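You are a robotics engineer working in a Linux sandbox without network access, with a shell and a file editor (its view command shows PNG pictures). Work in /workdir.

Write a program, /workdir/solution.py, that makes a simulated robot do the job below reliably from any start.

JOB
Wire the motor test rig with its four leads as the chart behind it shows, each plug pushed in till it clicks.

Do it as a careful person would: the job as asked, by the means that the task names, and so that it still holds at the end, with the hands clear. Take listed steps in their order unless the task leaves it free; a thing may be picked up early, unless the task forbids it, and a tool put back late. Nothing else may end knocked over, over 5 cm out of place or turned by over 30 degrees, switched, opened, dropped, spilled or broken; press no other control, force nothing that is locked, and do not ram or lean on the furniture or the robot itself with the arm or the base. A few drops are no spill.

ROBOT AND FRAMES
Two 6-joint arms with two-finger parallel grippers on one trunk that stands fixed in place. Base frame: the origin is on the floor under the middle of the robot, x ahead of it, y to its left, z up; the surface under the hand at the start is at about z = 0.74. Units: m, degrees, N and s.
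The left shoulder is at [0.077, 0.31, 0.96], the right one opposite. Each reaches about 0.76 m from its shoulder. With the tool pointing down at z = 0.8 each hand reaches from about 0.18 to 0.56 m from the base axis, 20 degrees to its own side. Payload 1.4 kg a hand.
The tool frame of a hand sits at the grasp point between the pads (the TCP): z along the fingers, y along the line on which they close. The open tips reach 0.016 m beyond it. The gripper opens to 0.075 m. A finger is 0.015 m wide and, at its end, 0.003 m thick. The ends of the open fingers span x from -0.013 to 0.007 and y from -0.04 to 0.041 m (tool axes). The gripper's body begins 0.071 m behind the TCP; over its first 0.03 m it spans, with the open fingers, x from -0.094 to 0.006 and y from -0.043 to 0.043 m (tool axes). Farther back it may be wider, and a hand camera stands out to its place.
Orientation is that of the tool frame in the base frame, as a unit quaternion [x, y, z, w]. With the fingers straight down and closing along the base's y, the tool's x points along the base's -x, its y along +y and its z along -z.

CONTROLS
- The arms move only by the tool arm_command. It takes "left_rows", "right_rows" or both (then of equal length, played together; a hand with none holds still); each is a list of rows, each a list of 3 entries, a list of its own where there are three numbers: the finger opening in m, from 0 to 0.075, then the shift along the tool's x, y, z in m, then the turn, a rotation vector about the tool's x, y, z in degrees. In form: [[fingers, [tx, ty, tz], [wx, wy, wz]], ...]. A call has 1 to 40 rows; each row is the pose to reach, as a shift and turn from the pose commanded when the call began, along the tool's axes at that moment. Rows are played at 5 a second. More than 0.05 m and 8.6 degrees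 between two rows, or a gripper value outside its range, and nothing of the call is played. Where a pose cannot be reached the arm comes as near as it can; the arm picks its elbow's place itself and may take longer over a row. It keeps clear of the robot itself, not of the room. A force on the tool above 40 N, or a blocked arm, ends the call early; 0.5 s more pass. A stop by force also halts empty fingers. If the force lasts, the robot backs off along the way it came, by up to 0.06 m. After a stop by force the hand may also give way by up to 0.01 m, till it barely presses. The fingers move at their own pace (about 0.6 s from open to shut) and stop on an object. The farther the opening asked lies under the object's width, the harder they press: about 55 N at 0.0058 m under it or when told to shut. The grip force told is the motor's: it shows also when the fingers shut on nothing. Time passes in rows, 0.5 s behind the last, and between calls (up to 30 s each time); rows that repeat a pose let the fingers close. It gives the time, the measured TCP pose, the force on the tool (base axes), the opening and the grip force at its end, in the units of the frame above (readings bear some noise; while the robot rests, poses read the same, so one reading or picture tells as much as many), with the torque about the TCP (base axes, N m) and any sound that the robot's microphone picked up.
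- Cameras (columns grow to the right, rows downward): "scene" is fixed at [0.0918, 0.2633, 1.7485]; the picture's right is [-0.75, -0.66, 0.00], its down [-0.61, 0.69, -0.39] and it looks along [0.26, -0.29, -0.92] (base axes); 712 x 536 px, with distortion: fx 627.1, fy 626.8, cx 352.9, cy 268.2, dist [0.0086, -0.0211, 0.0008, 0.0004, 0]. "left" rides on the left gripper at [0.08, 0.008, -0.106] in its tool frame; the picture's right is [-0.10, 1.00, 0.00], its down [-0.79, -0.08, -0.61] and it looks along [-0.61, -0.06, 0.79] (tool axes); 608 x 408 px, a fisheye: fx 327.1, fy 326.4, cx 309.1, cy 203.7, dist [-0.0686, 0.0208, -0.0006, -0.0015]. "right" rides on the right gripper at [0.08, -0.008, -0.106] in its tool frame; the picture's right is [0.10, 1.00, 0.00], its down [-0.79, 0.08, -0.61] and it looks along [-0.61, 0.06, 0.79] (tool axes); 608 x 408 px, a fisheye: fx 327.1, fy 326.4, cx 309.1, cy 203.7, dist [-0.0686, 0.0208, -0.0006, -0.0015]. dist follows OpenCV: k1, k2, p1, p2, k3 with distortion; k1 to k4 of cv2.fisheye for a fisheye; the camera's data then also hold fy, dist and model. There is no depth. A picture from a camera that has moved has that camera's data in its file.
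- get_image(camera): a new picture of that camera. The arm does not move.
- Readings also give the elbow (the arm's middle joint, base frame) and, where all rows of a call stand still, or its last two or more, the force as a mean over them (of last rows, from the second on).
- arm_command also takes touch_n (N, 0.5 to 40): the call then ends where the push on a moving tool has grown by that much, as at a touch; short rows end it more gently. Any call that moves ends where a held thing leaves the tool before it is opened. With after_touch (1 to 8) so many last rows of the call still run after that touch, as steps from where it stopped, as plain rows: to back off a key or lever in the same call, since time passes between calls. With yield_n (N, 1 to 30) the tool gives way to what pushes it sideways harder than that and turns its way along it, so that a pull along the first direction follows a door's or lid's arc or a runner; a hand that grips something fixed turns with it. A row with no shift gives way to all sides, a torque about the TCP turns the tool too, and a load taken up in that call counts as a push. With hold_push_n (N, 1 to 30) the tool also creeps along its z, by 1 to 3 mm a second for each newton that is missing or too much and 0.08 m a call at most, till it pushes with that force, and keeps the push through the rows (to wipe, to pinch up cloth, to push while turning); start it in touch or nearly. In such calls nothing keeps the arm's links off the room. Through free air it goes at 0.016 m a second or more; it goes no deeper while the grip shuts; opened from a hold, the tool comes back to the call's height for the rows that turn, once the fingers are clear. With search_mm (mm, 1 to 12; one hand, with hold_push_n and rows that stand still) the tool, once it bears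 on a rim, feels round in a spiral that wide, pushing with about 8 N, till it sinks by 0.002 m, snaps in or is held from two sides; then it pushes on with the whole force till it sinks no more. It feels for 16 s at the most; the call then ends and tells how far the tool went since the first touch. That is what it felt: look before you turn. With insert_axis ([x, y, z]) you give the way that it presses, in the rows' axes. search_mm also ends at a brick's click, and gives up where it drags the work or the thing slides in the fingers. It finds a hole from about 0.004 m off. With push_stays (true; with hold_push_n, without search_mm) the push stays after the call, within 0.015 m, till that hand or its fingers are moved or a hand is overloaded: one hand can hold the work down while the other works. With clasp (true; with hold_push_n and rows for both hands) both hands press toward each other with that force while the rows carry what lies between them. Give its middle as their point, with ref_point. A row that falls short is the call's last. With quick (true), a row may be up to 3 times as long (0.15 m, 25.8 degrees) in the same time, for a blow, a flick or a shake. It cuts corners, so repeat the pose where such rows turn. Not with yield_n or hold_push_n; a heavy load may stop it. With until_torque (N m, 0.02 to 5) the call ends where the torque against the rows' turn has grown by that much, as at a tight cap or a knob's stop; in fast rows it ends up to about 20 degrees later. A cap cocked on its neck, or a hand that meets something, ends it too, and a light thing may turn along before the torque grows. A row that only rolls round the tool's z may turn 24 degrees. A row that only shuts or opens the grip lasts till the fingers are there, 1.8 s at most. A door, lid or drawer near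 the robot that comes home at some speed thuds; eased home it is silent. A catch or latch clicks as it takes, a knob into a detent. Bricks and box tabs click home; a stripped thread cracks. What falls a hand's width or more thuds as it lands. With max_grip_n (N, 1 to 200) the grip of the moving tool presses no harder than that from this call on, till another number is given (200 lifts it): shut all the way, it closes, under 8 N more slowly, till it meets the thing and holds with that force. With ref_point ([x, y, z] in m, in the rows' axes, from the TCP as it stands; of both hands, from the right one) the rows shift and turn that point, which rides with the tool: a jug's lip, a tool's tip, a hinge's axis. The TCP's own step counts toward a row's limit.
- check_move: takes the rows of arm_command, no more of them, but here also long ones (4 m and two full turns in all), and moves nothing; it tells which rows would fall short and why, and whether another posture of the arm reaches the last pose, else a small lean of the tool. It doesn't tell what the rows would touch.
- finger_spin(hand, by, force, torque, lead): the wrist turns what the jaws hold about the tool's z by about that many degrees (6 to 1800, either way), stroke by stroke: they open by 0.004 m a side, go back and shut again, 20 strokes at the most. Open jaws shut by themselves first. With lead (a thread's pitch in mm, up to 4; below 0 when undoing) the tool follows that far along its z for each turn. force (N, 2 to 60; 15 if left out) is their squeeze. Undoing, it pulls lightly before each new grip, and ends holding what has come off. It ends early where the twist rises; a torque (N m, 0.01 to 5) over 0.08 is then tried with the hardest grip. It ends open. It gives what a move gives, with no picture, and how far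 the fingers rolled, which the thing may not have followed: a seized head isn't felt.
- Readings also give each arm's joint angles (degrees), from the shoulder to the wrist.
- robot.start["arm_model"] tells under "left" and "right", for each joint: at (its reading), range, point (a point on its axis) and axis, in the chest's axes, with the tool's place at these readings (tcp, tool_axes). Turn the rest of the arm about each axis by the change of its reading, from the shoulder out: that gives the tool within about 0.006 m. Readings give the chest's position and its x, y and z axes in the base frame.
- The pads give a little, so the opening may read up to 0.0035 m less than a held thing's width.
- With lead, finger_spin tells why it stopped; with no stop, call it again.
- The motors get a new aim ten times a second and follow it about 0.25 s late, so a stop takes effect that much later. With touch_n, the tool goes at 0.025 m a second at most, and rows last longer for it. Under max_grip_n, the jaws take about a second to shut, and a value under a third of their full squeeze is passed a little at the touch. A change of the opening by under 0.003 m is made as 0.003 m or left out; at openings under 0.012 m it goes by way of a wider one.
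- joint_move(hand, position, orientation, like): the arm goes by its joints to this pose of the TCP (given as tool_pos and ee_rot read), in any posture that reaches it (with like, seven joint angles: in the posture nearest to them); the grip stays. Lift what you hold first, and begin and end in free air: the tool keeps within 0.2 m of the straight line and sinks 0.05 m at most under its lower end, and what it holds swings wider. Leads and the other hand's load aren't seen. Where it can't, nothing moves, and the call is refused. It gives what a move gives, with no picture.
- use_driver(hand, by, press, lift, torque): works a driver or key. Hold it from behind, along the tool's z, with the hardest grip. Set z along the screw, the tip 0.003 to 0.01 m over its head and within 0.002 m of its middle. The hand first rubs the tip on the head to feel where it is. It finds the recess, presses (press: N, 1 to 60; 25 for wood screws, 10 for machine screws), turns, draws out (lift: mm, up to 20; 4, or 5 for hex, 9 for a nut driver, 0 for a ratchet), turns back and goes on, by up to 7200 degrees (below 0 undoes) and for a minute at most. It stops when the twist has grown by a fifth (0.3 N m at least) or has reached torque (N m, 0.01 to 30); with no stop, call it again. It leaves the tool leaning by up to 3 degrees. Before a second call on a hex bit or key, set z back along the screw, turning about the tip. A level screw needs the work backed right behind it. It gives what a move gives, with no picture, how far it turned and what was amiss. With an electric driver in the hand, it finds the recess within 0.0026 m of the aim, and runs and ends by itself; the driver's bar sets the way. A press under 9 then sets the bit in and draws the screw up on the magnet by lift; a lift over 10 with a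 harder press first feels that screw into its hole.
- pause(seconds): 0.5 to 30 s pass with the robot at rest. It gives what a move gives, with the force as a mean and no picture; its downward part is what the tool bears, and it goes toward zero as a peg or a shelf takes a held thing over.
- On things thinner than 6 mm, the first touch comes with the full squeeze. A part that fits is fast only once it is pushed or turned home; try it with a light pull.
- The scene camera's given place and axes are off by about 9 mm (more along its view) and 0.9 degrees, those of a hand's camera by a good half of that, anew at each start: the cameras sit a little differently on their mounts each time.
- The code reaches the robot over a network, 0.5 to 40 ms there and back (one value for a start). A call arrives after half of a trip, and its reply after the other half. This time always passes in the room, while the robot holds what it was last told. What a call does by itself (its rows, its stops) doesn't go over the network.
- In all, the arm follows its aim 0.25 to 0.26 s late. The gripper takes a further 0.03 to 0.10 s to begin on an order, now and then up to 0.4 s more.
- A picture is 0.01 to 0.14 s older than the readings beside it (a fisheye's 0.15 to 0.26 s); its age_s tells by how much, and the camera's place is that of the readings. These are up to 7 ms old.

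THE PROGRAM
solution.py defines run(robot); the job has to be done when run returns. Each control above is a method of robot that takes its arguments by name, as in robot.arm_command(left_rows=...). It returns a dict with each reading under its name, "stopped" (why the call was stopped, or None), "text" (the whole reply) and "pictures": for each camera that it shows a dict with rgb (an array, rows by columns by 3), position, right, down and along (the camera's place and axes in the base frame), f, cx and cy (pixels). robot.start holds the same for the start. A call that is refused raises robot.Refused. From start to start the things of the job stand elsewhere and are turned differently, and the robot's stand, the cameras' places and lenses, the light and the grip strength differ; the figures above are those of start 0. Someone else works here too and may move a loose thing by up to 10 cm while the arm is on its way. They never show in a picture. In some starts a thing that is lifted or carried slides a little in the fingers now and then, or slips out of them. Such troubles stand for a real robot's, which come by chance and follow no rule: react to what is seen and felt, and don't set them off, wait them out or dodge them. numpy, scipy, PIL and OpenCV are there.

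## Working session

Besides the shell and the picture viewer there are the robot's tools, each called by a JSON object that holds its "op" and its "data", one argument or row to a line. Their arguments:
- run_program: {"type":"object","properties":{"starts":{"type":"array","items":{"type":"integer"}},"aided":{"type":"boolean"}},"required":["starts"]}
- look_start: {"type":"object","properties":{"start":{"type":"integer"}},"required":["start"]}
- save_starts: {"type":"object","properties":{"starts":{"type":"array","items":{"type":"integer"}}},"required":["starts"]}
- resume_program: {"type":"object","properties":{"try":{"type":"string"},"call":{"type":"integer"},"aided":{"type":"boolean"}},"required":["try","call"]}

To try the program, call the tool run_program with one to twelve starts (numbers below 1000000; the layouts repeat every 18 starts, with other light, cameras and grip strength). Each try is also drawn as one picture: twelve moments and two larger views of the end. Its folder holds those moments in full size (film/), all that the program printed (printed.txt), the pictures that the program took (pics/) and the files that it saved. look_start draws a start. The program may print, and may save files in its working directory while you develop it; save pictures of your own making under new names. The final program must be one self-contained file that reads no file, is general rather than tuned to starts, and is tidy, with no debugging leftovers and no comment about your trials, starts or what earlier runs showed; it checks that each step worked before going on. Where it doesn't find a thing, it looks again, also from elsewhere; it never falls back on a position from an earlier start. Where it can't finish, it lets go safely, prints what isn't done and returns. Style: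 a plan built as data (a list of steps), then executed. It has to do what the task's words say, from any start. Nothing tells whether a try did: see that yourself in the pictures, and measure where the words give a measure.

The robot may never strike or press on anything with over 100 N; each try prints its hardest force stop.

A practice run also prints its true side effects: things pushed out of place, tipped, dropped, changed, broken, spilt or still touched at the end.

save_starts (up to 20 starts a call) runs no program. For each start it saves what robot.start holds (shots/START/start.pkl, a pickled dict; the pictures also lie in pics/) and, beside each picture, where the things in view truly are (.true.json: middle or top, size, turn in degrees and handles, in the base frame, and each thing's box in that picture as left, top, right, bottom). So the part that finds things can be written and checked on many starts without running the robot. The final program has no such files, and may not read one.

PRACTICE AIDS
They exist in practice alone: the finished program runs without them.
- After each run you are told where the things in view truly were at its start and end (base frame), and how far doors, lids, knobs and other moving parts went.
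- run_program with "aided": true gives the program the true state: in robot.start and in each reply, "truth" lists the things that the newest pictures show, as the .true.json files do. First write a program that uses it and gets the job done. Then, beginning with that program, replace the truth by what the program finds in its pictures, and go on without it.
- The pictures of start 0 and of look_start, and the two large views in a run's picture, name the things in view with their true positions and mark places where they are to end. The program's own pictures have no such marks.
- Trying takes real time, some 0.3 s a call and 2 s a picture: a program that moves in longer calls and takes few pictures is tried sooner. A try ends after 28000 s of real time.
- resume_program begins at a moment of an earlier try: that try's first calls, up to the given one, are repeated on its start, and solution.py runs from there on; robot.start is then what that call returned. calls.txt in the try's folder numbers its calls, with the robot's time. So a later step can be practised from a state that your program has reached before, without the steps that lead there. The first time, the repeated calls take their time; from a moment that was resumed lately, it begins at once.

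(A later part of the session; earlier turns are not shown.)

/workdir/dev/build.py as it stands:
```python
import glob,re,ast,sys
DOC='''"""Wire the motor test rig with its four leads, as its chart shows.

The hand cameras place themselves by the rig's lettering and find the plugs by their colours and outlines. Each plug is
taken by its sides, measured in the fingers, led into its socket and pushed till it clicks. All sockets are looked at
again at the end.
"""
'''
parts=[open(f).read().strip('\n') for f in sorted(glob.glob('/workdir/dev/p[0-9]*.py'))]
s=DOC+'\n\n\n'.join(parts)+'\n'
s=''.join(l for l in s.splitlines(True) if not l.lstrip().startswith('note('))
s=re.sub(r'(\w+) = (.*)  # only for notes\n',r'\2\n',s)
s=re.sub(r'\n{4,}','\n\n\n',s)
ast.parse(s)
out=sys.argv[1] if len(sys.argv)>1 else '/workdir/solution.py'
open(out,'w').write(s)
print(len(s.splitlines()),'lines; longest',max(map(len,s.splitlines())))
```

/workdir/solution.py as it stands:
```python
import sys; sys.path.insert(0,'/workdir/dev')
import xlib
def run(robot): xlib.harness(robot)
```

```bash
cd /workdir/dev && cat p9_job.py
```

```text
# ---------------------------------------------------------------- handling a plug

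EMPTY_LEVEL, CARRY_LEVEL, HANGING_LEVEL = 0.115, 0.09, 0.33
LOOP_EXIT = -0.04
WIDE_OPEN = 0.07
CLICKS = {"snap", "click"}
PROBE_FORCE = 15
# The pushes that seat a plug, as x, y and z; the later ones rock it.
SEATING_FORCES = [(26, 0, 0), (29, 0, 0), (31, 0, -3), (31, 0, 3), (32, 3, 0), (32, -3, 0)]
PULLING_FORCES = (6, 12, 18, 24, 30)
# Where round the socket's seen middle the nose is tried, as y and z.
SEEK = 0.0008 * np.array([(0, 0), (0, 0), (0, -1), (0, 1), (1, 0), (-1, 0), (0, -2), (0, 2), (2, 0), (-2, 0)])


class Handling:
    """One plug's way from the table into a socket, or to a better place on the table."""

    def __init__(self, table, grasp):
        self.table, self.grasp = table, grasp
        self.arm, self.plug, self.kind = grasp.arm, grasp.plug, grasp.plug.kind
        self.view = None  # the last picture of the plug on the table
        self.taken = self.held = None  # the plug's pose in the tool frame: as it was gripped, and as last seen

    @property
    def place(self):
        return self.arm.tool @ self.held

    def tool_for(self, place):
        return place @ inverse(self.held)

    def see_lying(self, least=0.3):
        """Look at the plug on the table again; tells whether it is there. It may have been nudged since."""
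        arm, view = self.arm, self.arm.look()
        found = arm.find_plug(view, self.kind, max(least, 0.6))
        if not found:
            doubt = arm.cover[18:, 18:]
            arm.watch(self.plug.pose, doubt + spread((2, 2, 5), (0.002, 0.004, 0.001)))
            found = arm.find_plug(view, self.kind, least)
            if not found:
                arm.watch(self.plug.pose, doubt)
        note("lying", view=view, camera=arm.camera_for(arm.errors), kind=self.kind, place=arm.plug_for(arm.errors), moved=(arm.plug_for(arm.errors), self.plug.pose), tool=(arm.tool, self.grasp.tool(arm.plug_for(arm.errors))))
        self.view, view.pose, self.plug.pose = view, arm.camera_for(arm.errors), arm.plug_for(arm.errors)
        return found

    def check_gaps(self):
        """A cord that lies beside the plug, inside the fingers, would be gripped and carried off with it."""
        hold, place, view = self.grasp.hold, self.plug.pose, self.view
        cords = np.max([cord_likeness(view, kind) for kind in KINDS], axis=0)
        enclosed = hold.enclosed(self.kind, place, self.arm.opening, apply(inverse(place) @ self.arm.tool, PINCH)[1],
                                 lambda points: sample(cords, view.project(points)))
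        if enclosed > 0.7 and apply(place, (hold.along, 0, -self.kind.body[2] / 2))[2] < 0.001:
            raise Setback("a cord lies between the plug and a finger")

    def see_held(self):
        self.check_grip()
        view = self.arm.look()
        self.taken, self.held, share = find_held(view, self.arm.mount, self.kind, self.taken, self.arm.opening)
        note("held", view=view, kind=self.kind, place=self.place, share=share, hidden=hidden_share(view, self.kind, self.place), moved=(self.place, self.arm.tool @ self.taken), hand=self.arm.opening, held=self.held, mount=self.arm.mount)
        if not self.kind.round and hidden_share(view, self.kind, self.place) > 0.15:
            raise Setback("a cord is caught between the fingers")
        if share < 0.4:
            raise Setback("the plug doesn't sit well in the fingers")
        if self.grasp.target is None and not 24 < np.degrees(np.arcsin(self.held[2, 0])) < 60:
            raise Setback("the plug has swung round in the fingers")

    def check_grip(self):
        width = self.grasp.hold.width(self.kind)
        if not width - (0.0036 if self.grasp.hold.on_body else 0.006) < self.arm.opening < width + 0.0015:
            raise Setback("the fingers don't hold the plug as they should")

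    def above(self, height, aside=0.0):
        return shifted(self.grasp.tool(self.plug.pose), y=aside, z=height)

    def approach(self):
        """Bring the open fingers just over the plug, brushing aside any cord that hangs there."""
        arm, grasp = self.arm, self.grasp
        arm.grip = grasp.opening
        arm.travel(self.above(0.07), EMPTY_LEVEL)
        arm.watch(self.plug.pose, self.plug.doubt + spread(2, 0.0015))
        if grasp.entry is None:
            if not self.see_lying():
                raise Setback("the plug isn't where it was seen")
            arm.follow([self.above(0.016)], pace=0.014)
        else:
            self.see_lying(least=0.8)
            arm.grip = NEARLY_SHUT
            arm.follow([self.above(0.06, grasp.entry)] * 3 + [self.above(0.013, grasp.entry)], pace=0.012, rest=2)
            arm.settle(self.above(0.013, grasp.entry), 0.005)
            arm.follow([self.above(0.013)], pace=0.006, rest=1, free=False)
            arm.fingers(grasp.opening)
        arm.settle(self.above(0.015 if grasp.entry is None else 0.012), 0.002)
        if not self.see_lying() and grasp.hold.on_body:
            raise Setback("the plug isn't where it was seen")

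    def straddle(self):
        """Lower the fingers on both sides of the plug."""
        arm, aim = self.arm, np.zeros(3)
        for tolerance in (0.0025, 0.0035, 0.005):
            arm.follow([shifted(self.above(0), *aim)], pace=0.006, free=False)
            self.see_lying()
            miss = arm.tool[:3, 3] - self.above(0)[:3, 3]
            if max(abs(miss @ self.plug.pose[:3, 0]), miss[2]) < tolerance:
                return
            aim -= 0.7 * np.clip(miss, -0.003, 0.003)
            raised = shifted(arm.tool, z=max(0, 0.013 - miss[2]))
            arm.follow([raised, shifted(self.above(0.014), *aim)], pace=0.01, rest=2)
        raise Setback("something keeps the fingers from getting down beside the plug")

    def take(self):
        arm, hold = self.arm, self.grasp.hold
        self.approach()
        self.straddle()
        if self.grasp.wary:
            self.check_gaps()
        middle = apply(inverse(arm.tool) @ self.plug.pose, (hold.along, 0, 0)) * (1, 0, 1)
        along = unit(self.plug.pose[:3, 0] @ arm.tool[:3, :3] * (1, 0, 1))
        across = np.array([0, -1 if hold.backward else 1, 0])
        self.taken = self.held = pose(np.c_[along, across, np.cross(along, across)], middle - hold.along * along)
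        arm.fingers(0.0)
        note("grip", opening=arm.opening)
        self.check_grip()

    def lift(self):
        """Draw the plug up and back, out from under whatever lies across its nose.

        Out of a hanging loop it goes forward and well up instead, so that the loop slides off along the cord.
        """
        arm, step = self.arm, -0.022 * self.plug.pose[:2, 0]
        if self.grasp.in_loop:
            step = (np.clip(LOOP_EXIT - self.plug.pose[0, 3], 0, 0.015), 0)
        elif arm.strain(shifted(arm.tool, *step, 0.018)) > 0.6:
            step = (0, 0)
        way = [(0, 0, 0.006), (*step, 0.018), (*step, 0.035)]
        arm.follow([shifted(arm.tool, *shift) for shift in way], pace=0.012)
        self.check_grip()
        if self.grasp.entry is not None and self.grasp.target is None:
            self.see_held()
        if self.grasp.in_loop:
            ahead = np.clip(LOOP_EXIT - self.place[0, 3], 0, 0.07)
            arm.follow([shifted(arm.tool, x=ahead, z=0.03), shifted(arm.tool, x=ahead, z=0.07)], pace=0.015, rest=1)

    def lay_down(self, goal):
        """Bring the tool to this pose, or as far over it as the plug's lowest corner asks, and let go."""
        place = goal @ self.held
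        lowest = min(apply(place, part.corners)[:, 2].min() - part.rounding for part in plug_parts(self.kind))
        goal = shifted(goal, z=max(0, -lowest))
        self.arm.travel(shifted(goal, z=0.02), CARRY_LEVEL - 0.03, 0.02)
        self.check_grip()
        self.arm.look()
        self.arm.follow([goal], pace=0.008, free=False)
        self.plug.pose = self.place
        self.let_go(0.025)

    def let_go(self, room=0.013):
        self.arm.fingers(max(self.grasp.hold.width(self.kind) + room, self.arm.grip))
        self.held = None
        self.arm.follow([shifted(self.arm.tool, x=-0.006, z=0.05)], pace=0.015, rest=1)

    def carry(self, place):
        """The farther the way, the higher it leads, so that the trailing end hops over what lies between.

        A lead that may be hooked into another is first drawn straight up till it hangs free.
        """
        arm, goal = self.arm, self.tool_for(place)
        level = np.clip(distance(goal, arm.tool) - 0.13, CARRY_LEVEL, 0.22)
        if self.grasp.dangle:
            arm.follow([shifted(arm.tool, z=HANGING_LEVEL - arm.tool[2, 3])], pace=0.02)
        arm.travel(goal, level, 0.02)

    def plug_in(self, socket):
        """Feel for the socket with light dabs of the nose, then push the plug in till it clicks."""
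        arm, nose = self.arm, self.kind.nose[0]
        mouth = shifted(socket_pose(socket), x=-nose)
        # In front of a module of its own colour a plug doesn't show; raised, it has the white chart behind it.
        front = next(module[3] for module in MODULES if module[1] < SOCKETS[socket] < module[0])
        rise = 0.085 if likeness(np.array(front), self.kind.hue) > 0.5 else 0.0
        self.carry(shifted(mouth, x=-0.022, z=rise))
        self.see_held()
        if rise:
            arm.follow([self.tool_for(shifted(mouth, x=-0.022))], pace=0.02)
            arm.look()
        arm.dab(self.tool_for(shifted(mouth, x=-0.007)), free=True)
        arm.look()
        aim = -0.5 * self.miss(socket)
        note("dry", at=(self.place, mouth))
        for offset in SEEK:
            for _ in range(4):
                arm.dab(self.tool_for(shifted(mouth, 0.002, *(aim + offset))))
                self.check_grip()
                view = arm.look()  # only for notes
                miss = self.miss(socket) - offset
                note("dab", at=(self.place, mouth), offset=offset, miss=miss, view=view, kind=self.kind, place=self.place, hand=arm.opening)
                aim -= 0.6 * np.clip(miss, -0.002, 0.002)
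                if np.abs(miss).max() < 0.0009:
                    break
            touched = self.place[0, 3]
            clicked = self.press((PROBE_FORCE, 0, 0))
            entered = self.place[0, 3] > min(touched + 0.0015, 0.003 - nose)
            if clicked or entered and self.push_home(socket):
                self.table.seat(self.plug, socket)
                return
            if entered:
                self.press((-12, 0, 0))
            else:
                self.touches_face()
            clear = shifted(arm.tool, x=min(0, -0.014 - nose - self.place[0, 3]))
            arm.follow([clear, shifted(clear, z=rise)], pace=0.01, free=False)
            self.see_held()
            if rise:
                arm.follow([clear], pace=0.02)
        raise Setback(f"the plug didn't go into {socket}")

    def miss(self, socket):
        return (apply(self.place, (self.kind.nose[0], 0, 0)) - socket_pose(socket)[:3, 3])[1:]

    def push_home(self, socket):
        """Push ever harder on a plug whose nose is in the socket, leaning against any drift that would jam it."""
        lean = np.zeros(3)
        for force in SEATING_FORCES:
            drift = self.miss(socket) - (0, 0.0004)
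            lean[1:] = np.clip(lean[1:] - 2500 * (drift - np.clip(drift, -0.0005, 0.0005)), -7, 7)
            if self.press(lean + force):
                self.press(lean + SEATING_FORCES[0])
                return True
        return False

    def press(self, force):
        """Push on the plug where it is; tells whether it clicked."""
        tip = apply(self.place, (self.kind.nose[0], 0, 0))
        self.arm.heard -= CLICKS
        self.arm.push(self.tool_for(pose(None, tip + (0.002 - self.kind.nose[0], 0, 0))), self.held[:3, 3], force)
        self.check_grip()
        view = self.arm.look()  # only for notes
        note("press", force=np.round(force).astype(int).tolist(), heard="snap" * bool(self.arm.heard & CLICKS), place=self.place, view=view, kind=self.kind, hand=self.arm.opening)
        return bool(self.arm.heard & CLICKS)

    def touches_face(self):
        """The nose rests on the rig's front: that tells how far the plug is from the camera."""
        ray = unit(self.held[:3, 3] - self.arm.mount[:3, 3])
        gap = np.clip(-self.kind.nose[0] - self.place[0, 3], -0.001, 0.004)
        self.taken = pose(self.taken[:3, :3], self.taken[:3, 3] + ray * gap)

    def pull_out(self):
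        """Draw a seated plug straight out, pulling no harder than it takes."""
        socket = next(socket for socket, plug in self.table.seated.items() if plug is self.plug)
        clear = shifted(socket_pose(socket), x=-0.025)
        for force in PULLING_FORCES:
            self.arm.push(self.tool_for(clear), self.held[:3, 3], (-force, 0, 0))
            self.check_grip()
            self.arm.look()
            note("pull", force=force, at=(self.place, clear))
            if self.place[0, 3] < -0.006:
                self.table.unseat(socket)
                self.arm.follow([self.tool_for(shifted(clear, x=-0.035, z=0.02))], pace=0.015, free=False)
                return
        raise Setback(f"the plug didn't come out of {socket}")

    def give_up(self):
        """Lay down whatever loose plug the hand still holds, and lift the hand clear."""
        arm = self.arm
        if self.held is not None and arm.opening > 0.004 and arm.tool[2, 3] > 0.03 and self.plug in self.table.plugs:
            arm.follow([shifted(arm.tool, x=min(0, -0.05 - arm.tool[0, 3]))], pace=0.01, free=False)
            self.lay_down(self.grasp.tool(fallback_place(self.table, self.grasp, self.place)))
        else:
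            self.let_go()

    # ---- what is done with a plug once it is taken

    def relocate(self):
        self.lift()
        self.lay_down(self.tool_for(self.grasp.target))

    def connect(self):
        self.lift()
        self.plug_in(self.grasp.socket)
        self.let_go()

    def reconnect(self):
        self.pull_out()
        self.plug_in(self.grasp.socket)
        self.let_go()

    def disconnect(self):
        self.pull_out()
        self.give_up()

    def tighten(self):
        if not self.push_home(self.grasp.socket):
            raise Setback(f"the plug didn't click in {self.grasp.socket}")
        self.let_go()

    def straighten(self):
        self.press(SEATING_FORCES[0])
        self.let_go()


# ---------------------------------------------------------------- the job

LEADS = {"motor lead": BLACK, "supply lead": RED, "signal lead": BLUE, "power lead": RED}
CHART = {"motor lead": ("STAND IN", "DRIVER MOTOR"), "supply lead": ("SUPPLY OUT", "METER IN"),
         "signal lead": ("THROTTLE OUT", "DRIVER SIGNAL"), "power lead": ("METER OUT", "DRIVER POWER")}
LOOKOUTS = [(-0.15, 0.0), (-0.22, 0.05), (-0.12, -0.05), (-0.2, -0.1), (-0.2, 0.1)]
ROUNDS, ATTEMPTS = 3, 4
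# How far a plug's rear may stand out of place, to the front and to the side, and from where on its catch has let go.
STANDS_OUT, ASKEW, UNLATCHED = 0.0012, 0.0028, 0.0033


class Job:
    def __init__(self, robot):
        self.heard = set()
        self.left, self.right = self.arms = [Arm(robot, side, self.heard) for side in ("left", "right")]
        self.table = Table(LEADS, CHART)
        self.parked, self.found, self.unlatched, self.inspected = set(), set(), set(), True

    def park(self, arm):
        if arm not in self.parked:
            arm.travel(inverse(arm.rig(arm.errors)) @ hand_pose((0.28, 0.45 * arm.outward, 0.99), 0), 0.2, 0.04)
            self.parked.add(arm)

    def call_up(self, arm):
        self.park(self.left if arm is self.right else self.right)
        self.parked.discard(arm)

    @staticmethod
    def lookout(arm, x, y):
        """The nearest pose to this place from which an arm can look down on the table and the rig."""
        places = (hand_pose((x, y + step * arm.outward, 0.23), 0) for step in np.arange(0, 0.5, 0.02))
        return next((place for place in places if arm.strain(place) < 0.5), None)

    def look_down(self, arm, x, y, opening=WIDE_OPEN):
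        self.call_up(arm)
        place = self.lookout(arm, x, y)
        if place is None:
            return None
        arm.grip = opening
        arm.travel(place, EMPTY_LEVEL, 0.04)
        view = arm.look(fingers=True)
        arm.knows_rig |= len(view.marks) >= 8
        if not arm.knows_rig:
            arm.forget_rig()
            return None
        self.table.take_in(view)
        note("survey", view=view, table=self.table)
        return view

    def handiest(self, y):
        return min(self.arms, key=lambda arm: 0.1 * (arm in self.parked) - y * arm.outward)

    def survey(self):
        """Find the rig with both hands' cameras, and the leads before it."""
        for count, (x, aside) in enumerate(LOOKOUTS):
            if self.found == set(KINDS) and all(arm.knows_rig for arm in self.arms):
                return
            for arm in (self.right, self.left):
                self.look_down(arm, x, aside + 0.13 * arm.outward, NEARLY_SHUT)
            for kind in set(KINDS) - self.found:
                if all(plug.fresh for plug in self.table.plugs if plug.kind is kind) and (
                        self.table.pair_up(kind) or count > 1):
                    self.found.add(kind)

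    def find(self, lead, socket):
        """The lead's loose plugs that can be seen now: where they should be, anywhere on the table, or else over it."""
        plugs = self.loose(lead)
        other_end = self.table.other_end(plugs[0])
        expected = min((plug.pose[1, 3] for plug in plugs), key=lambda y: abs(y - SOCKETS[socket]))
        if other_end not in plugs:
            expected = np.clip(expected, other_end.pose[1, 3] - 0.2, other_end.pose[1, 3] + 0.2)
        nearby = [(x, expected + aside) for x, aside in LOOKOUTS[:3]]
        for count, (x, y) in enumerate(nearby + list(product((-0.14, -0.22), (0.17, 0.0, -0.17)))):
            in_doubt = self.table.in_doubt(LEADS[lead]) and count < 3
            plugs = self.loose(lead)
            if not plugs or not in_doubt and (all if count < 2 else any)(plug.fresh for plug in plugs):
                break
            y = np.clip(y, -0.22, 0.22)
            self.look_down(self.handiest(y), x, y, (WIDE_OPEN, NEARLY_SHUT)[count % 2])
        if plugs and not any(plug.fresh for plug in plugs):
            self.table.find_hanging(plugs[0])
            note("hanging", table=self.table)
        return [plug for plug in plugs if plug.fresh]

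    @property
    def oriented(self):
        return [arm for arm in self.arms if arm.knows_rig]

    def loose(self, lead):
        return [plug for plug in self.table.plugs if plug.lead == lead and plug.kind in self.found]

    def make_room(self, lead, sockets):
        """Where a loop from these sockets will hang over a lead, lay the lead's left plug between its strands."""
        middle = np.mean([SOCKETS[socket] for socket in sockets])
        for _ in range(4):
            if len(self.loose(lead)) < 2 or set(sockets) & set(self.table.seated):
                return
            move = room_making_move(self.find(lead, sockets[0]), middle)
            if move is None:
                return
            plug, place = move
            grasps = carrying_grasps(self.oriented, Surroundings(self.table, plug), plug, [(0, place)])
            grasp = min(grasps, key=lambda grasp: grasp.cost, default=None)
            note("grasp", grasp=grasp, socket="room")
            if grasp is None or grasp.cost > HOPELESS:
                return
            self.handle(grasp, Handling.relocate)

    def wire(self, lead, sockets):
        """Finish this lead, so that no loose end of it gets in the way of the next.

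        Where its second end is lost or can't be taken, the whole lead is lifted by the first, so that it falls afresh.
        """
        for socket in 2 * sockets:
            self.connect(lead, socket)
        filled = [socket for socket in sockets if socket in self.table.seated]
        if len(filled) == 1:
            self.handle_seated(filled[0], Handling.reconnect)
            for socket in sockets:
                self.connect(lead, socket)

    def connect(self, lead, socket):
        """Put a loose end of this lead into the socket."""
        failed = []
        for _ in range(ATTEMPTS):
            if socket in self.table.seated or not self.loose(lead):
                return
            grasp = choose_grasp(self.oriented, self.table, self.find(lead, socket), socket, failed)
            note("grasp", grasp=grasp, socket=socket)
            if grasp is None:
                return
            if not self.handle(grasp, Handling.connect if grasp.target is None else Handling.relocate):
                failed.append((grasp.plug, grasp.hold))
            if "pop" in self.heard:
                self.inspect()

    def handle(self, grasp, work):
        """Take a plug and do this work with it; tells whether that went well."""
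        self.call_up(grasp.arm)
        self.table.disturbed()
        self.inspected = False
        handling = Handling(self.table, grasp)
        try:
            handling.take()
            work(handling)
            return True
        except Setback as setback:
            note("setback", why=setback)
            print("Setback:", setback)
            try:
                handling.give_up()
            except Setback:
                handling.let_go()
            return False

    def handle_seated(self, socket, work, place=None, goal=None):
        """The same for the plug in this socket, which may be a little out of place, or be meant for another socket."""
        plug = self.table.seated[socket]
        plug.pose, plug.doubt = socket_pose(socket) if place is None else place, spread(2, 0.001)
        grasps = plugging_grasps(self.oriented, Surroundings(self.table, plug), plug, plug.pose, goal or socket)
        grasp = min(grasps, key=lambda grasp: grasp.cost, default=None)
        note("grasp", grasp=grasp, socket=work.__name__)
        return grasp is not None and self.handle(replace(grasp, dangle=True), work)

    def inspect(self):
        """Look at every filled socket and follow the cords between them; a plug that is gone counts as loose."""
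        if self.inspected:
            return
        self.heard.clear()
        self.unlatched.clear()
        readings = {socket: [] for socket in self.table.seated}
        for y, ((x, aside), opening) in product((0.13, -0.13), zip(LOOKOUTS, (WIDE_OPEN, NEARLY_SHUT, WIDE_OPEN))):
            view = self.look_down(self.handiest(y), x, y + aside, opening)
            for socket, plug in self.table.seated.items():
                if view and shows_socket(view, socket_pose(socket)):
                    readings[socket].append(find_seated(view, plug.kind, socket_pose(socket)))
        for kind in self.found:
            self.table.pair_up(kind)
        self.inspected = True
        note("inspect", gaps=" ".join(f"{np.median([-g[3] for g in v if g is not None] or [1]) * 1000:.1f}" for k, v in readings.items()))
        for socket, steps in readings.items():
            seen = [step for step in steps if step is not None]
            if seen:
                self.set_right(socket, nudged(socket_pose(socket), np.median(seen, axis=0)))
            elif steps:
                self.table.unseat(socket)

    def set_right(self, socket, place):
        """Push the plug home again if it stands out or askew."""
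        rear = (-self.table.seated[socket].kind.body[0], 0, 0)
        out, aside, _ = apply(socket_pose(socket), rear) - apply(place, rear)
        if out > UNLATCHED:
            if not self.handle_seated(socket, Handling.tighten, place):
                self.unlatched.add(socket)
        elif out > STANDS_OUT or abs(aside) > ASKEW:
            self.handle_seated(socket, Handling.straighten, place)

    def correct(self):
        """Move each plug that is in another lead's socket to its own, or lay it down while that is taken."""
        for socket in self.table.misplaced():
            goal = next((own for own in CHART[self.table.seated[socket].lead] if own not in self.table.seated), None)
            self.handle_seated(socket, Handling.reconnect if goal else Handling.disconnect, goal=goal)

    def withdraw(self):
        for arm in self.arms:
            self.park(arm)


@dataclass(frozen=True)
class Step:
    action: Callable
    details: tuple = ()


def make_plan():
    """Each step skips what is done already, so the later rounds only take up what the first one left."""
    wiring = [Step(Job.survey), Step(Job.correct), Step(Job.make_room, ("power lead", CHART["motor lead"]))]
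    wiring += [Step(Job.wire, (lead, sockets)) for lead, sockets in CHART.items()]
    return ROUNDS * (wiring + [Step(Job.inspect)]) + [Step(Job.withdraw)]


def execute(job, step):
    for _ in range(ATTEMPTS):
        try:
            step.action(job, *step.details)
            return
        except Setback as setback:
            print("Setback:", setback)


def run(robot):
    job = Job(robot)
    for step in make_plan():
        execute(job, step)
    done = set(job.table.seated) - set(job.table.misplaced()) - job.unlatched
    missing = [(lead, socket) for lead in CHART for socket in CHART[lead] if socket not in done]
    for lead, socket in missing:
        print(f"Not done: the {lead} isn't in {socket}.")
    if not missing:
        print("All eight plugs have clicked home.")
```

```bash
cd /workdir/dev && python build.py && cp /workdir/solution.py old/solution_048.py && mkdir -p old/v048 && cp p[0-9]*.py old/v048/ && sed -n 1,520p /workdir/solution.py
```

```text
2093 lines; longest 120
"""Wire the motor test rig with its four leads, as its chart shows.

The hand cameras place themselves by the rig's lettering and find the plugs by their colours and outlines. Each plug is
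taken by its sides, measured in the fingers, led into its socket and pushed till it clicks. All sockets are looked at
again at the end.
"""
import re
from collections.abc import Callable
from dataclasses import dataclass, replace
from functools import lru_cache
from itertools import product

import cv2
import numpy as np
from scipy.linalg import block_diag
from scipy.optimize import linear_sum_assignment
from scipy.spatial import ConvexHull
from scipy.spatial.transform import Rotation


# ---------------------------------------------------------------- poses

def pose(rotation=None, position=(0, 0, 0)):
    out = np.eye(4)
    if rotation is not None:
        out[:3, :3] = rotation
    out[:3, 3] = position
    return out


def turn(axes, degrees):
    return Rotation.from_euler(axes, degrees, degrees=True).as_matrix()


def shifted(a, x=0.0, y=0.0, z=0.0):
    return pose(a[:3, :3], a[:3, 3] + (x, y, z))


def hand_pose(position, pitch, heading=0.0):
    """The tool with its fingers down, leaning forward by `pitch` and then turned left by `heading`."""
    return pose(turn("yz", (180 - pitch, heading)), position)


def heading_of(a):
    return np.degrees(np.arctan2(a[1, 0], a[0, 0]))


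def inverse(a):
    return pose(a[:3, :3].T, -a[:3, :3].T @ a[:3, 3])


def apply(a, points):
    return np.asarray(points, float) @ a[:3, :3].T + a[:3, 3]


def rotation_of(vector):
    return cv2.Rodrigues(np.asarray(vector, float))[0]


def nudged(a, step):
    """The pose turned about its own origin by step[:3] and shifted by step[3:], in outer axes."""
    return pose(rotation_of(step[:3]) @ a[:3, :3], a[:3, 3] + step[3:])


def difference(a, b):
    """The step that nudges b into a."""
    return np.r_[Rotation.from_matrix(a[:3, :3] @ b[:3, :3].T).as_rotvec(), a[:3, 3] - b[:3, 3]]


def distance(a, b):
    return np.linalg.norm(a[:3, 3] - b[:3, 3])


def spread(degrees, metres):
    """The covariance of a step that is in doubt by so much."""
    return np.diag(np.r_[np.radians(degrees) * np.ones(3), metres * np.ones(3)] ** 2)


def unit(vectors):
    return vectors / (np.linalg.norm(vectors, axis=-1, keepdims=True) + 1e-12)


# ---------------------------------------------------------------- fitting

def fit(misfit, start, cover, tolerance, rounds=6):
    """Robust Gauss-Newton. `misfit` gives rows of errors; the unknowns lie round zero with covariance `cover`."""
    basis = np.linalg.cholesky(cover)
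    values = np.linalg.solve(basis, start)
    for _ in range(rounds):
        errors = misfit(basis @ values)
        weight = 1 / np.sqrt(1 + (errors ** 2).sum(-1, keepdims=True) / tolerance ** 2)
        slopes = np.array([((misfit(basis @ values + 1e-3 * probe) - errors) * weight).ravel() / 1e-3
                           for probe in basis.T])
        normal = slopes @ slopes.T + np.eye(len(values))
        values -= np.linalg.solve(normal, slopes @ (errors * weight).ravel() + values)
    return basis @ values, basis @ np.linalg.inv(normal) @ basis.T


def search(costs, cover, pull, tries=1500, rounds=70):
    """Differential evolution round zero for the step of least cost; `pull` is the cost of one standard deviation."""
    rng, basis = np.random.default_rng(0), np.linalg.cholesky(cover)

    def total(steps):
        return costs(steps @ basis.T) + pull * (steps ** 2).sum(1)

    steps = 1.2 * rng.normal(size=(tries, len(cover)))
    cost = total(steps)
    best = np.argsort(cost)[:60]
    steps, cost = steps[best], cost[best]
    for _ in range(rounds):
        a, b = rng.integers(len(steps), size=(2, len(steps)))
        leaders = steps[np.argsort(cost)[rng.integers(10, size=len(steps))]]
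        trials = steps + 0.5 * (leaders - steps) + 0.7 * (steps[a] - steps[b])
        trial_cost = total(trials)
        better = trial_cost < cost
        steps[better], cost[better] = trials[better], trial_cost[better]
    return basis @ steps[cost.argmin()], cost.min()


# ---------------------------------------------------------------- pictures

class View:
    """One picture. `pose` is the camera's place in the rig frame, once that is known."""

    def __init__(self, picture):
        self.rgb = np.ascontiguousarray(picture["rgb"]).astype(np.float32)
        self.grey = self.rgb.mean(axis=2)
        self.height, self.width = self.grey.shape
        self.fisheye = picture.get("model") == "fisheye"
        self.focal = np.array([picture["f"], picture.get("fy", picture["f"])])
        self.centre = np.array([picture["cx"], picture["cy"]])
        self.dist = np.array(picture["dist"], float)
        self.reported = pose(np.array([picture["right"], picture["down"], picture["along"]], float).T,
                             picture["position"])
        self.pose, self.marks = None, []
        self.free = np.ones(self.grey.shape, bool)
        if self.fisheye:
            v, u = np.mgrid[:self.height, :self.width]
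            self.free = np.hypot(u - self.centre[0], v - self.centre[1]) < 1.0 * self.focal[0]

    def pixels(self, local):
        """Pixels of points given in the camera's own axes."""
        k, flat = self.dist, local[..., :2]
        if self.fisheye:
            radius = np.hypot(flat[..., 0], flat[..., 1]) + 1e-12
            angle = np.minimum(np.arctan2(radius, local[..., 2]), 1.5)
            a2 = angle * angle
            scale = angle * (1 + a2 * (k[0] + a2 * (k[1] + a2 * (k[2] + a2 * k[3])))) / radius
        else:
            depth = np.maximum(local[..., 2], 1e-3)
            r2 = np.minimum((flat ** 2).sum(-1) / depth ** 2, 1.0)
            scale = (1 + r2 * (k[0] + r2 * k[1])) / depth
        return flat * scale[..., None] * self.focal + self.centre

    def project(self, points, camera=None):
        camera = self.pose if camera is None else camera
        return self.pixels((np.asarray(points, float) - camera[:3, 3]) @ camera[:3, :3])

    def rays(self, pixels):
        """Unit directions of pixels in the camera's own axes."""
        matrix = np.array([[self.focal[0], 0, self.centre[0]], [0, self.focal[1], self.centre[1]], [0, 0, 1]])
        undistort = cv2.fisheye.undistortPoints if self.fisheye else cv2.undistortPoints
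        flat = undistort(np.asarray(pixels, float).reshape(-1, 1, 2), matrix, self.dist).reshape(-1, 2)
        rays = np.c_[flat, np.ones(len(flat))]
        return rays / np.linalg.norm(rays, axis=1, keepdims=True)

    def on_level(self, pixels, level):
        """Where the pixels' rays meet the level plane at this height."""
        rays = self.rays(pixels) @ self.pose[:3, :3].T
        return self.pose[:3, 3] + rays * ((level - self.pose[2, 3]) / np.minimum(rays[:, 2], -1e-3))[:, None]

    def shows(self, pixels):
        """Which pixels lie in the picture and are not covered by the hand."""
        u, v = np.rint(pixels[..., 0]).astype(int), np.rint(pixels[..., 1]).astype(int)
        inside = (u >= 1) & (u < self.width - 1) & (v >= 1) & (v < self.height - 1)
        return inside & self.free[np.clip(v, 0, self.height - 1), np.clip(u, 0, self.width - 1)]


def sample(image, pixels):
    """The image's values at a two-dimensional array of pixels."""
    return cv2.remap(image, pixels.astype(np.float32), None, cv2.INTER_LINEAR, borderMode=cv2.BORDER_REPLICATE)


def tones(rgb):
    """Red over green, blue over green and brightness, as logarithms: light and colour cast only shift them."""
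    log = np.log(np.asarray(rgb, np.float32) + 12)
    return np.stack([log[..., 0] - log[..., 1], log[..., 2] - log[..., 1], log.mean(axis=-1)], axis=-1)


# ---------------------------------------------------------------- the rig
# Rig frame: x = 0 on the modules' front and growing into them, y = 0 in their middle, z = 0 on the table.

SOCKET_HEIGHT = 0.0407
SOCKETS = {"SUPPLY OUT": 0.209, "THROTTLE OUT": 0.134, "METER IN": 0.075, "METER OUT": 0.025,
           "DRIVER SIGNAL": -0.030, "DRIVER POWER": -0.080, "DRIVER MOTOR": -0.130, "STAND IN": -0.2056}

# left end, right end, top, colour of the front, colour of the top
MODULES = [(0.250, 0.168, 0.0828, (93, 92, 94), (165, 158, 160)), (0.163, 0.105, 0.0708, (38, 59, 90), (80, 105, 152)),
           (0.100, 0.000, 0.0708, (31, 69, 66), (66, 120, 120)), (-0.005, -0.155, 0.0708, (37, 36, 35), (80, 78, 77)),
           (-0.160, -0.250, 0.0708, (148, 144, 133), (222, 210, 200))]
BASE_COLOUR, TABLE_COLOUR, CHART_COLOUR = (105, 86, 60), (127, 135, 120), (208, 194, 181)

CHART_FOOT, CHART_LEAN = np.array([0.1098, 0.0, 0.0743]), 25.2

# The lettering, line by line: face, level on that face, letter height, and each word's middle (y) and width.
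LETTERING = [
    ("front", 0.0606, 0.0088, [("OUT", 0.209, 0.026), ("OUT", 0.134, 0.026), ("IN", 0.075, 0.0123),
                               ("OUT", 0.025, 0.026), ("IN", -0.2056, 0.0123)]),
    ("front", 0.0606, 0.0075, [("SIGNAL", -0.0297, 0.040), ("POWER", -0.0798, 0.040), ("MOTOR", -0.1298, 0.040)]),
    ("top", 0.0087, 0.0072, [("OUT", 0.2091, 0.021), ("OUT", 0.1341, 0.021), ("IN", 0.0751, 0.010),
                             ("OUT", 0.0251, 0.021), ("IN", -0.2056, 0.010), ("SIGNAL", -0.0298, 0.037),
                             ("POWER", -0.0798, 0.037), ("MOTOR", -0.1298, 0.037)]),
    ("top", 0.0237, 0.0100, [("SUPPLY", 0.2088, 0.051), ("METER", 0.0501, 0.051), ("DRIVER", -0.0799, 0.051),
                             ("STAND", -0.2052, 0.051)]),
    ("top", 0.0237, 0.0070, [("THROTTLE", 0.1341, 0.051)]),
    ("chart", 0.0904, 0.0153, [("SUPPLY", 0.1246, 0.089), ("OUT", 0.0526, 0.0469), ("METER", -0.0557, 0.0778),
                               ("IN", -0.1116, 0.0222)]),
    ("chart", 0.0664, 0.0139, [("METER", 0.1338, 0.0705), ("OUT", 0.0721, 0.0425), ("DRIVER", -0.0280, 0.0761),
                               ("POWER", -0.1092, 0.0761)]),
    ("chart", 0.0428, 0.0124, [("THROTTLE", 0.1213, 0.0963), ("OUT", 0.0502, 0.0381), ("DRIVER", -0.0387, 0.0682),
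                               ("SIGNAL", -0.1108, 0.0682)]),
    ("chart", 0.0190, 0.0150, [("DRIVER", 0.1277, 0.0825), ("MOTOR", 0.0407, 0.0813), ("STAND", -0.0802, 0.0752),
                               ("IN", -0.1338, 0.0218)]),
]


LETTER_WIDTHS = {"I": 278, "M": 833, "W": 944, "O": 778, "G": 778, "E": 667, "P": 667, "S": 667, "V": 667,
                 "Y": 667, "L": 611, "T": 611}


@dataclass
class Mark:
    """A word on the rig or its chart: its look, and where its middle lies."""
    name: str
    face: str
    middle: np.ndarray
    down: np.ndarray
    texel: float
    look: np.ndarray


def draw_word(word, width, height, texel):
    """The word in white on black, with a margin, at this size of a texel."""
    cells = np.array([LETTER_WIDTHS.get(letter, 722) for letter in word], float)
    fine = 80 / height
    size = np.array([round(width / texel) + 4, round(height / texel) + 6])
    canvas = np.zeros(np.rint(size[::-1] * texel * fine).astype(int), np.uint8)
    middles = canvas.shape[1] / 2 + (np.cumsum(cells) - cells / 2 - cells.sum() / 2) * width * fine / cells.sum()
    for letter, middle in zip(word, middles):
        glyph = np.zeros((160, 160), np.uint8)
        cv2.putText(glyph, letter, (30, 110), cv2.FONT_HERSHEY_SIMPLEX, 3.1, 255, 16)
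        x, y, w, h = cv2.boundingRect(glyph)
        left, top = round(middle - w / 2), (canvas.shape[0] - h) // 2
        canvas[top:top + h, left:left + w] |= glyph[y:y + h, x:x + w]
    return cv2.resize(canvas, tuple(size), interpolation=cv2.INTER_AREA).astype(np.float32)


@lru_cache(None)
def rig_marks():
    marks = []
    chart_up = turn("y", CHART_LEAN)[:, 2]
    for face, level, height, words in LETTERING:
        for word, y, width in words:
            top = next((m[2] for m in MODULES if m[1] < y < m[0]), 0)
            middle, down = {"front": ([0, y, level], [0, 0, -1]), "top": ([level, y, top], [-1, 0, 0]),
                            "chart": (CHART_FOOT + level * chart_up + [0, y, 0], -chart_up)}[face]
            ink = -1 if face == "chart" or y < MODULES[-1][0] else 1
            texel = height / 12
            marks.append(Mark(word, face, np.array(middle, float), np.array(down, float), texel,
                              ink * draw_word(word, width, height, texel)))
    return marks


@lru_cache(None)
def rig_colours():
    """Points on the rig and around it, with the tones to expect there."""
    points, colours = [], []
    for index, y in enumerate(np.arange(-0.258, 0.259, 0.004)):
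        stagger = (index * 0.382) % 1
        for left, right, top, front_colour, top_colour in MODULES:
            if right < y < left:
                points += [(0, y, 0.013 + 0.018 * stagger), (0, y, 0.050), (0.003 + 0.03 * stagger, y, top)]
                colours += [front_colour, front_colour, top_colour]
        points += [(-0.006, y, 0.001 + 0.011 * stagger), (-0.008 - 0.025 * stagger, y, 0)]
        colours += [BASE_COLOUR, TABLE_COLOUR]
        if -0.16 < y < 0.24 and index % 2:
            points.append(CHART_FOOT + [0.003, y, 0.006])
            colours.append(CHART_COLOUR)
    return np.array(points, np.float32), tones(colours)


def rough_camera(view, guess, cover):
    """Search round the guess for the camera pose that makes the rig's colours fit the picture best."""
    points, expected = rig_colours()
    image = tones(cv2.GaussianBlur(view.rgb, (0, 0), 1.2))
    scale = np.array([0.14, 0.14, 0.45], np.float32)

    def costs(steps):
        axes = (Rotation.from_rotvec(steps[:, :3]).as_matrix() @ guess[:3, :3]).astype(np.float32)
        pixels = view.pixels((points - (guess[:3, 3] + steps[:, 3:])[:, None].astype(np.float32)) @ axes)
        seen = view.shows(pixels)
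        misfit = (sample(image, pixels) - expected) / scale
        misfit -= (misfit * seen[..., None]).sum(1, keepdims=True) / np.maximum(seen.sum(1), 1)[:, None, None]
        return np.where(seen, 1 - np.exp(-(misfit ** 2).sum(-1)), 0.5).mean(1)

    return nudged(guess, search(costs, cover, 0.001)[0])


def match_mark(view, camera, mark, reach):
    """Find a mark within `reach` texels of where it should be: its pixel, and that pixel's weights."""
    right = np.array([0.0, -1.0, 0.0])
    ends = view.project(mark.middle + mark.texel * np.array([[0, 0, 0], right, mark.down]), camera)
    stretch = (ends[1:] - ends[0]).T
    facing = np.cross(mark.down, right) @ (camera[:3, 3] - mark.middle) > 0
    if not facing or not view.shows(ends[0]) or abs(np.linalg.det(stretch)) < 1e-3:
        return None
    texels_per_pixel = np.linalg.norm(np.linalg.inv(stretch), axis=1)
    if texels_per_pixel.max() > 3.2:
        return None
    rows, columns = mark.look.shape
    across = (np.arange(columns + 2 * reach) - (columns - 1) / 2 - reach) * mark.texel
    along = (np.arange(rows + 2 * reach) - (rows - 1) / 2 - reach) * mark.texel
    pixels = view.project(mark.middle + across[None, :, None] * right + along[:, None, None] * mark.down, camera)
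    if view.shows(pixels[reach:-reach, reach:-reach]).mean() < 0.85:
        return None
    look = cv2.GaussianBlur(mark.look, (0, 0), 0.9 * texels_per_pixel[0], sigmaY=0.9 * texels_per_pixel[1])
    score = cv2.matchTemplate(sample(view.grey, pixels), look, cv2.TM_CCOEFF_NORMED)
    row, column = np.unravel_index(score.argmax(), score.shape)
    if score[row, column] < 0.68 or not (0 < row < 2 * reach and 0 < column < 2 * reach):
        return None
    shift = np.array([column - reach + peak_offset(score[row, column - 1:column + 2]),
                      row - reach + peak_offset(score[row - 1:row + 2, column])]) * mark.texel
    return view.project(mark.middle + shift[0] * right + shift[1] * mark.down, camera), float(score[row, column])


def peak_offset(three):
    return 0.5 * (three[0] - three[2]) / min(three[0] - 2 * three[1] + three[2], -1e-6)


def fine_camera(view, guess, cover, camera):
    """Refine `camera` on the rig's lettering. Gives the pose, its covariance and the marks that agree with it."""
    for reach, tolerance in ((20, 10), (8, 4), (4, 2)):
        found = [(mark, match_mark(view, camera, mark, reach)) for mark in rig_marks()]
        found = [(mark, hit[0]) for mark, hit in found if hit]
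        if len(found) < 3:
            return guess, cover, []
        points, pixels = np.array([m.middle for m, _ in found]), np.array([p for _, p in found])
        noise = np.array([{"front": 0.2, "top": 0.35, "chart": 0.4}[m.face] for m, _ in found])[:, None]
        step, rest = fit(lambda step: (view.project(points, nudged(guess, step)) - pixels) / noise,
                         difference(camera, guess), cover, tolerance, 10)
        camera = nudged(guess, step)
        errors = np.linalg.norm(view.project(points, camera) - pixels, axis=1)
        agreed = [pair for pair, error in zip(found, errors) if error < 1.2]
    return camera, rest, agreed


# ---------------------------------------------------------------- solids and their outlines

class Solid:
    """A convex body: the hull of its corners, grown all round by `rounding`."""

    def __init__(self, corners, rounding=0.0):
        self.corners, self.rounding = np.array(corners, float), rounding
        hull = ConvexHull(self.corners)
        self.planes = np.unique(hull.equations.round(6), axis=0)
        edges = [(np.delete(hull.simplices[face], k), hull.equations[[face, other]])
                 for face, others in enumerate(hull.neighbors) for k, other in enumerate(others)
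                 if face < other and hull.equations[face, :3] @ hull.equations[other, :3] < 0.99999]
        self.ends = self.corners[np.array([ends for ends, _ in edges])]
        self.sides = np.array([sides for _, sides in edges])

    def hides(self, eye, points, margin=0.0):
        """Which points the body, grown by a margin, covers when seen from the eye."""
        height = self.planes[:, :3] @ eye + self.planes[:, 3] - margin - self.rounding
        rate = (points - eye) @ self.planes[:, :3].T
        crossing = -height / np.where(np.abs(rate) < 1e-12, 1e-12, rate)
        return np.where(rate < 0, crossing, 0).max(-1) < np.where(rate >= 0, crossing, 1).min(-1)

    def edges(self, eye, spacing):
        """Points along the edges that show: where, which way the edge runs, and whether it is part of the outline."""
        facing = self.sides[..., :3] @ eye + self.sides[..., 3] > 0
        sharp = (self.sides[:, 0, :3] * self.sides[:, 1, :3]).sum(1) < 0.5
        outline = facing[:, 0] != facing[:, 1]
        rows = []
        for index in np.flatnonzero(outline | facing.all(1) & sharp):
            (a, b), ridge = self.ends[index], unit(self.sides[index, :, :3].sum(0))
            if np.cross(a - eye, b - a) @ ridge < 0:
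                a, b = b, a
            out = self.rounding * (unit(np.cross(a - eye, b - a)) if outline[index] else ridge)
            count = max(1, round(np.linalg.norm(b - a) / spacing))
            rows += [np.r_[a + out + (b - a) * (k + 0.5) / count, unit(b - a), outline[index]] for k in range(count)]
        rows = np.array(rows)
        return rows[:, :3], rows[:, 3:6], rows[:, 6] > 0

    def cover(self, view, place):
        """The body's outline in a picture, as a polygon; `place` is its pose in the camera's axes."""
        along = np.linspace(0, 1, 6)[:, None, None]
        pixels = view.pixels(apply(place, self.ends[:, 0] * along + self.ends[:, 1] * (1 - along)))
        return cv2.convexHull(np.rint(pixels.reshape(-1, 2)).astype(np.int32))


def block(xs, ys, zs, rounding=0.0):
    xs, ys, zs = np.array([xs, ys, zs]) + [rounding, -rounding]
    return Solid([(x, y, z) for x in xs for y in ys for z in zs], rounding)


def rod(sections, rounding=0.0):
    """A round body along x, from its core's radius at several places."""
    angles = np.radians(np.arange(0, 360, 15))
    return Solid([(x, r * np.cos(a), r * np.sin(a)) for x, r in sections for a in angles], rounding)


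def edge_normals(view, place, points, tangents):
    """Pixels of edge points, and the edges' outward directions there."""
    pixels = view.pixels(apply(place, points))
    along = unit(view.pixels(apply(place, points + 1e-4 * tangents)) - pixels)
    return pixels, np.c_[-along[:, 1], along[:, 0]]


def edge_offsets(view, pixels, normals, reach, liking):
    """How far out along its normal each edge lies, and how clear it is. `liking` rates inner and outer colours."""
    steps = np.arange(-reach - 1.5, reach + 1.6, 0.5)
    profile = sample(view.rgb, pixels[:, None] + normals[:, None] * steps[:, None])
    inner, outer = profile[:, :-6], profile[:, 6:]
    change = outer - inner
    steepness = ((profile[:, 4:-2] - profile[:, 2:-4]) * unit(change)).sum(-1)
    clarity = steepness * liking(inner, outer)
    best = (clarity * np.exp(-0.5 * (steps[3:-3] / reach) ** 2)).argmax(1)
    row = np.arange(len(pixels))
    rises = (np.diff(profile[row[:, None], best[:, None] + np.arange(7)], axis=1) * change[row, best, None]).sum(-1)
    rises = np.maximum(rises, 0) ** 2 + 1e-9
    return steps[3 + best] + rises @ np.arange(-1.25, 1.3, 0.5) / rises.sum(1), clarity[row, best]


def showing_edges(parts, eye, spacing):
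    """The edge points of these bodies that none of the others hides, with the number of the body they belong to."""
    found = []
    for index, part in enumerate(parts):
        points, tangents, outline = part.edges(eye, spacing)
        shows = ~np.any([other.hides(eye, points, 2e-4) for other in parts if other is not part], axis=0)
        found.append((points[shows], tangents[shows], outline[shows], np.full(shows.sum(), index)))
    return [np.concatenate(column) for column in zip(*found)]


# ---------------------------------------------------------------- the hand

# A finger's cross-sections from tip to root, in tool axes with its pad at y = 0: z, the inner and outer y of the
# face toward the camera, and the x and y of the far edge.
FINGER = [(0.016, 0.0, 0.00266, -0.0047, 0.0), (0.002, 0.0, 0.0052, -0.0175, 0.0),
          (-0.011, 0.0009, 0.0075, -0.0294, 0.0009), (-0.049, 0.004, 0.0234, -0.067, 0.004),
          (-0.066, 0.005, 0.0245, -0.085, 0.005)]
FINGER_BACK = 0.0065
PINCH = np.array([0.001, 0, 0.009])  # the middle of where the pads touch a plug
RAIL = ((-0.094, 0.007), (-0.038, 0.038), (-0.100, -0.0635))


@lru_cache(64)
def gripper(opening):
    """The pieces of the two fingers at this opening, and the rail they ride on."""
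    rings = [np.array([(FINGER_BACK, inner, z), (FINGER_BACK, outer, z), (x, y, z), (x, y + 0.001, z)])
             for z, inner, outer, x, y in FINGER]
    return [Solid((np.r_[a, b] + [0, opening / 2, 0]) * [1, side, 1])
            for a, b in zip(rings, rings[1:]) for side in (1, -1)] + [block(*RAIL)]


def hand_mask(view, mount, opening):
    mask = np.zeros(view.grey.shape, np.uint8)
    for part in gripper(round(opening, 4)):
        cv2.fillConvexPoly(mask, part.cover(view, inverse(mount)), 1)
    return cv2.dilate(mask, np.ones((3, 3))) > 0


def find_mount(view, guess, cover, opening):
    """The camera's pose in the tool frame, from the outline of the fingers: pose, covariance, share that agrees."""
    points, tangents, outline, _ = showing_edges(gripper(round(opening, 4)), guess[:3, 3], 0.001)
    use = outline & (points[:, 2] > -0.045)
    points, tangents = points[use], tangents[use]
    normals = edge_normals(view, inverse(guess), points, tangents)[1]
    light = np.log(cv2.GaussianBlur(view.grey, (0, 0), 1.5) + 12)

    def costs(shifts):
        pixels = view.project(points[::2] - shifts[:, None], guess)
        inner, outer = sample(light, pixels - 2.5 * normals[::2]), sample(light, pixels + 2.5 * normals[::2])
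        return -np.clip(outer - inner, -0.5, 0.5).mean(1)

    def darker_inside(inner, outer):
        return inner.mean(-1) < 0.7 * outer.mean(-1)

    step = np.r_[0, 0, 0, search(costs, cover[3:, 3:], 0.001, rounds=25)[0]]
    for reach in (4, 2, 2):
        pixels, normals = edge_normals(view, inverse(nudged(guess, step)), points, tangents)
        offsets, clarity = edge_offsets(view, pixels, normals, reach, darker_inside)
        found, weight = pixels + normals * offsets[:, None], (clarity > 6)[:, None] / 1.5

        def misfit(step):
            return ((view.project(points, nudged(guess, step)) - found) * normals).sum(1, keepdims=True) * weight

        step, rest = fit(misfit, step, cover, 0.15 * reach)
    return nudged(guess, step), rest, np.mean((clarity > 6) & (np.abs(offsets) < 1))


# ---------------------------------------------------------------- the plugs
# Plug frame: the origin on the axis where the nose leaves the body, x along the nose, z across the flat side.

@dataclass(frozen=True)
class Kind:
    """A kind of lead: the hues of its plugs and cord, the size of body and nose, and how round their edges are."""
    name: str
    hue: tuple
    cord_hue: tuple
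    round: bool
    body: tuple
    nose: tuple
    rounding: tuple


# A hue is an angle on the colour circle, how far it may be off, and how strong the colour usually is.
RED = Kind("red", hue=(70, 19, 0.45), cord_hue=(3, 13, 0.45), round=False,
           body=(0.028, 0.021, 0.0108), nose=(0.010, 0.018, 0.0078), rounding=(0.001, 0.0007))
BLUE = Kind("blue", hue=(-121, 22, 0.33), cord_hue=(-121, 22, 0.3), round=True,
```

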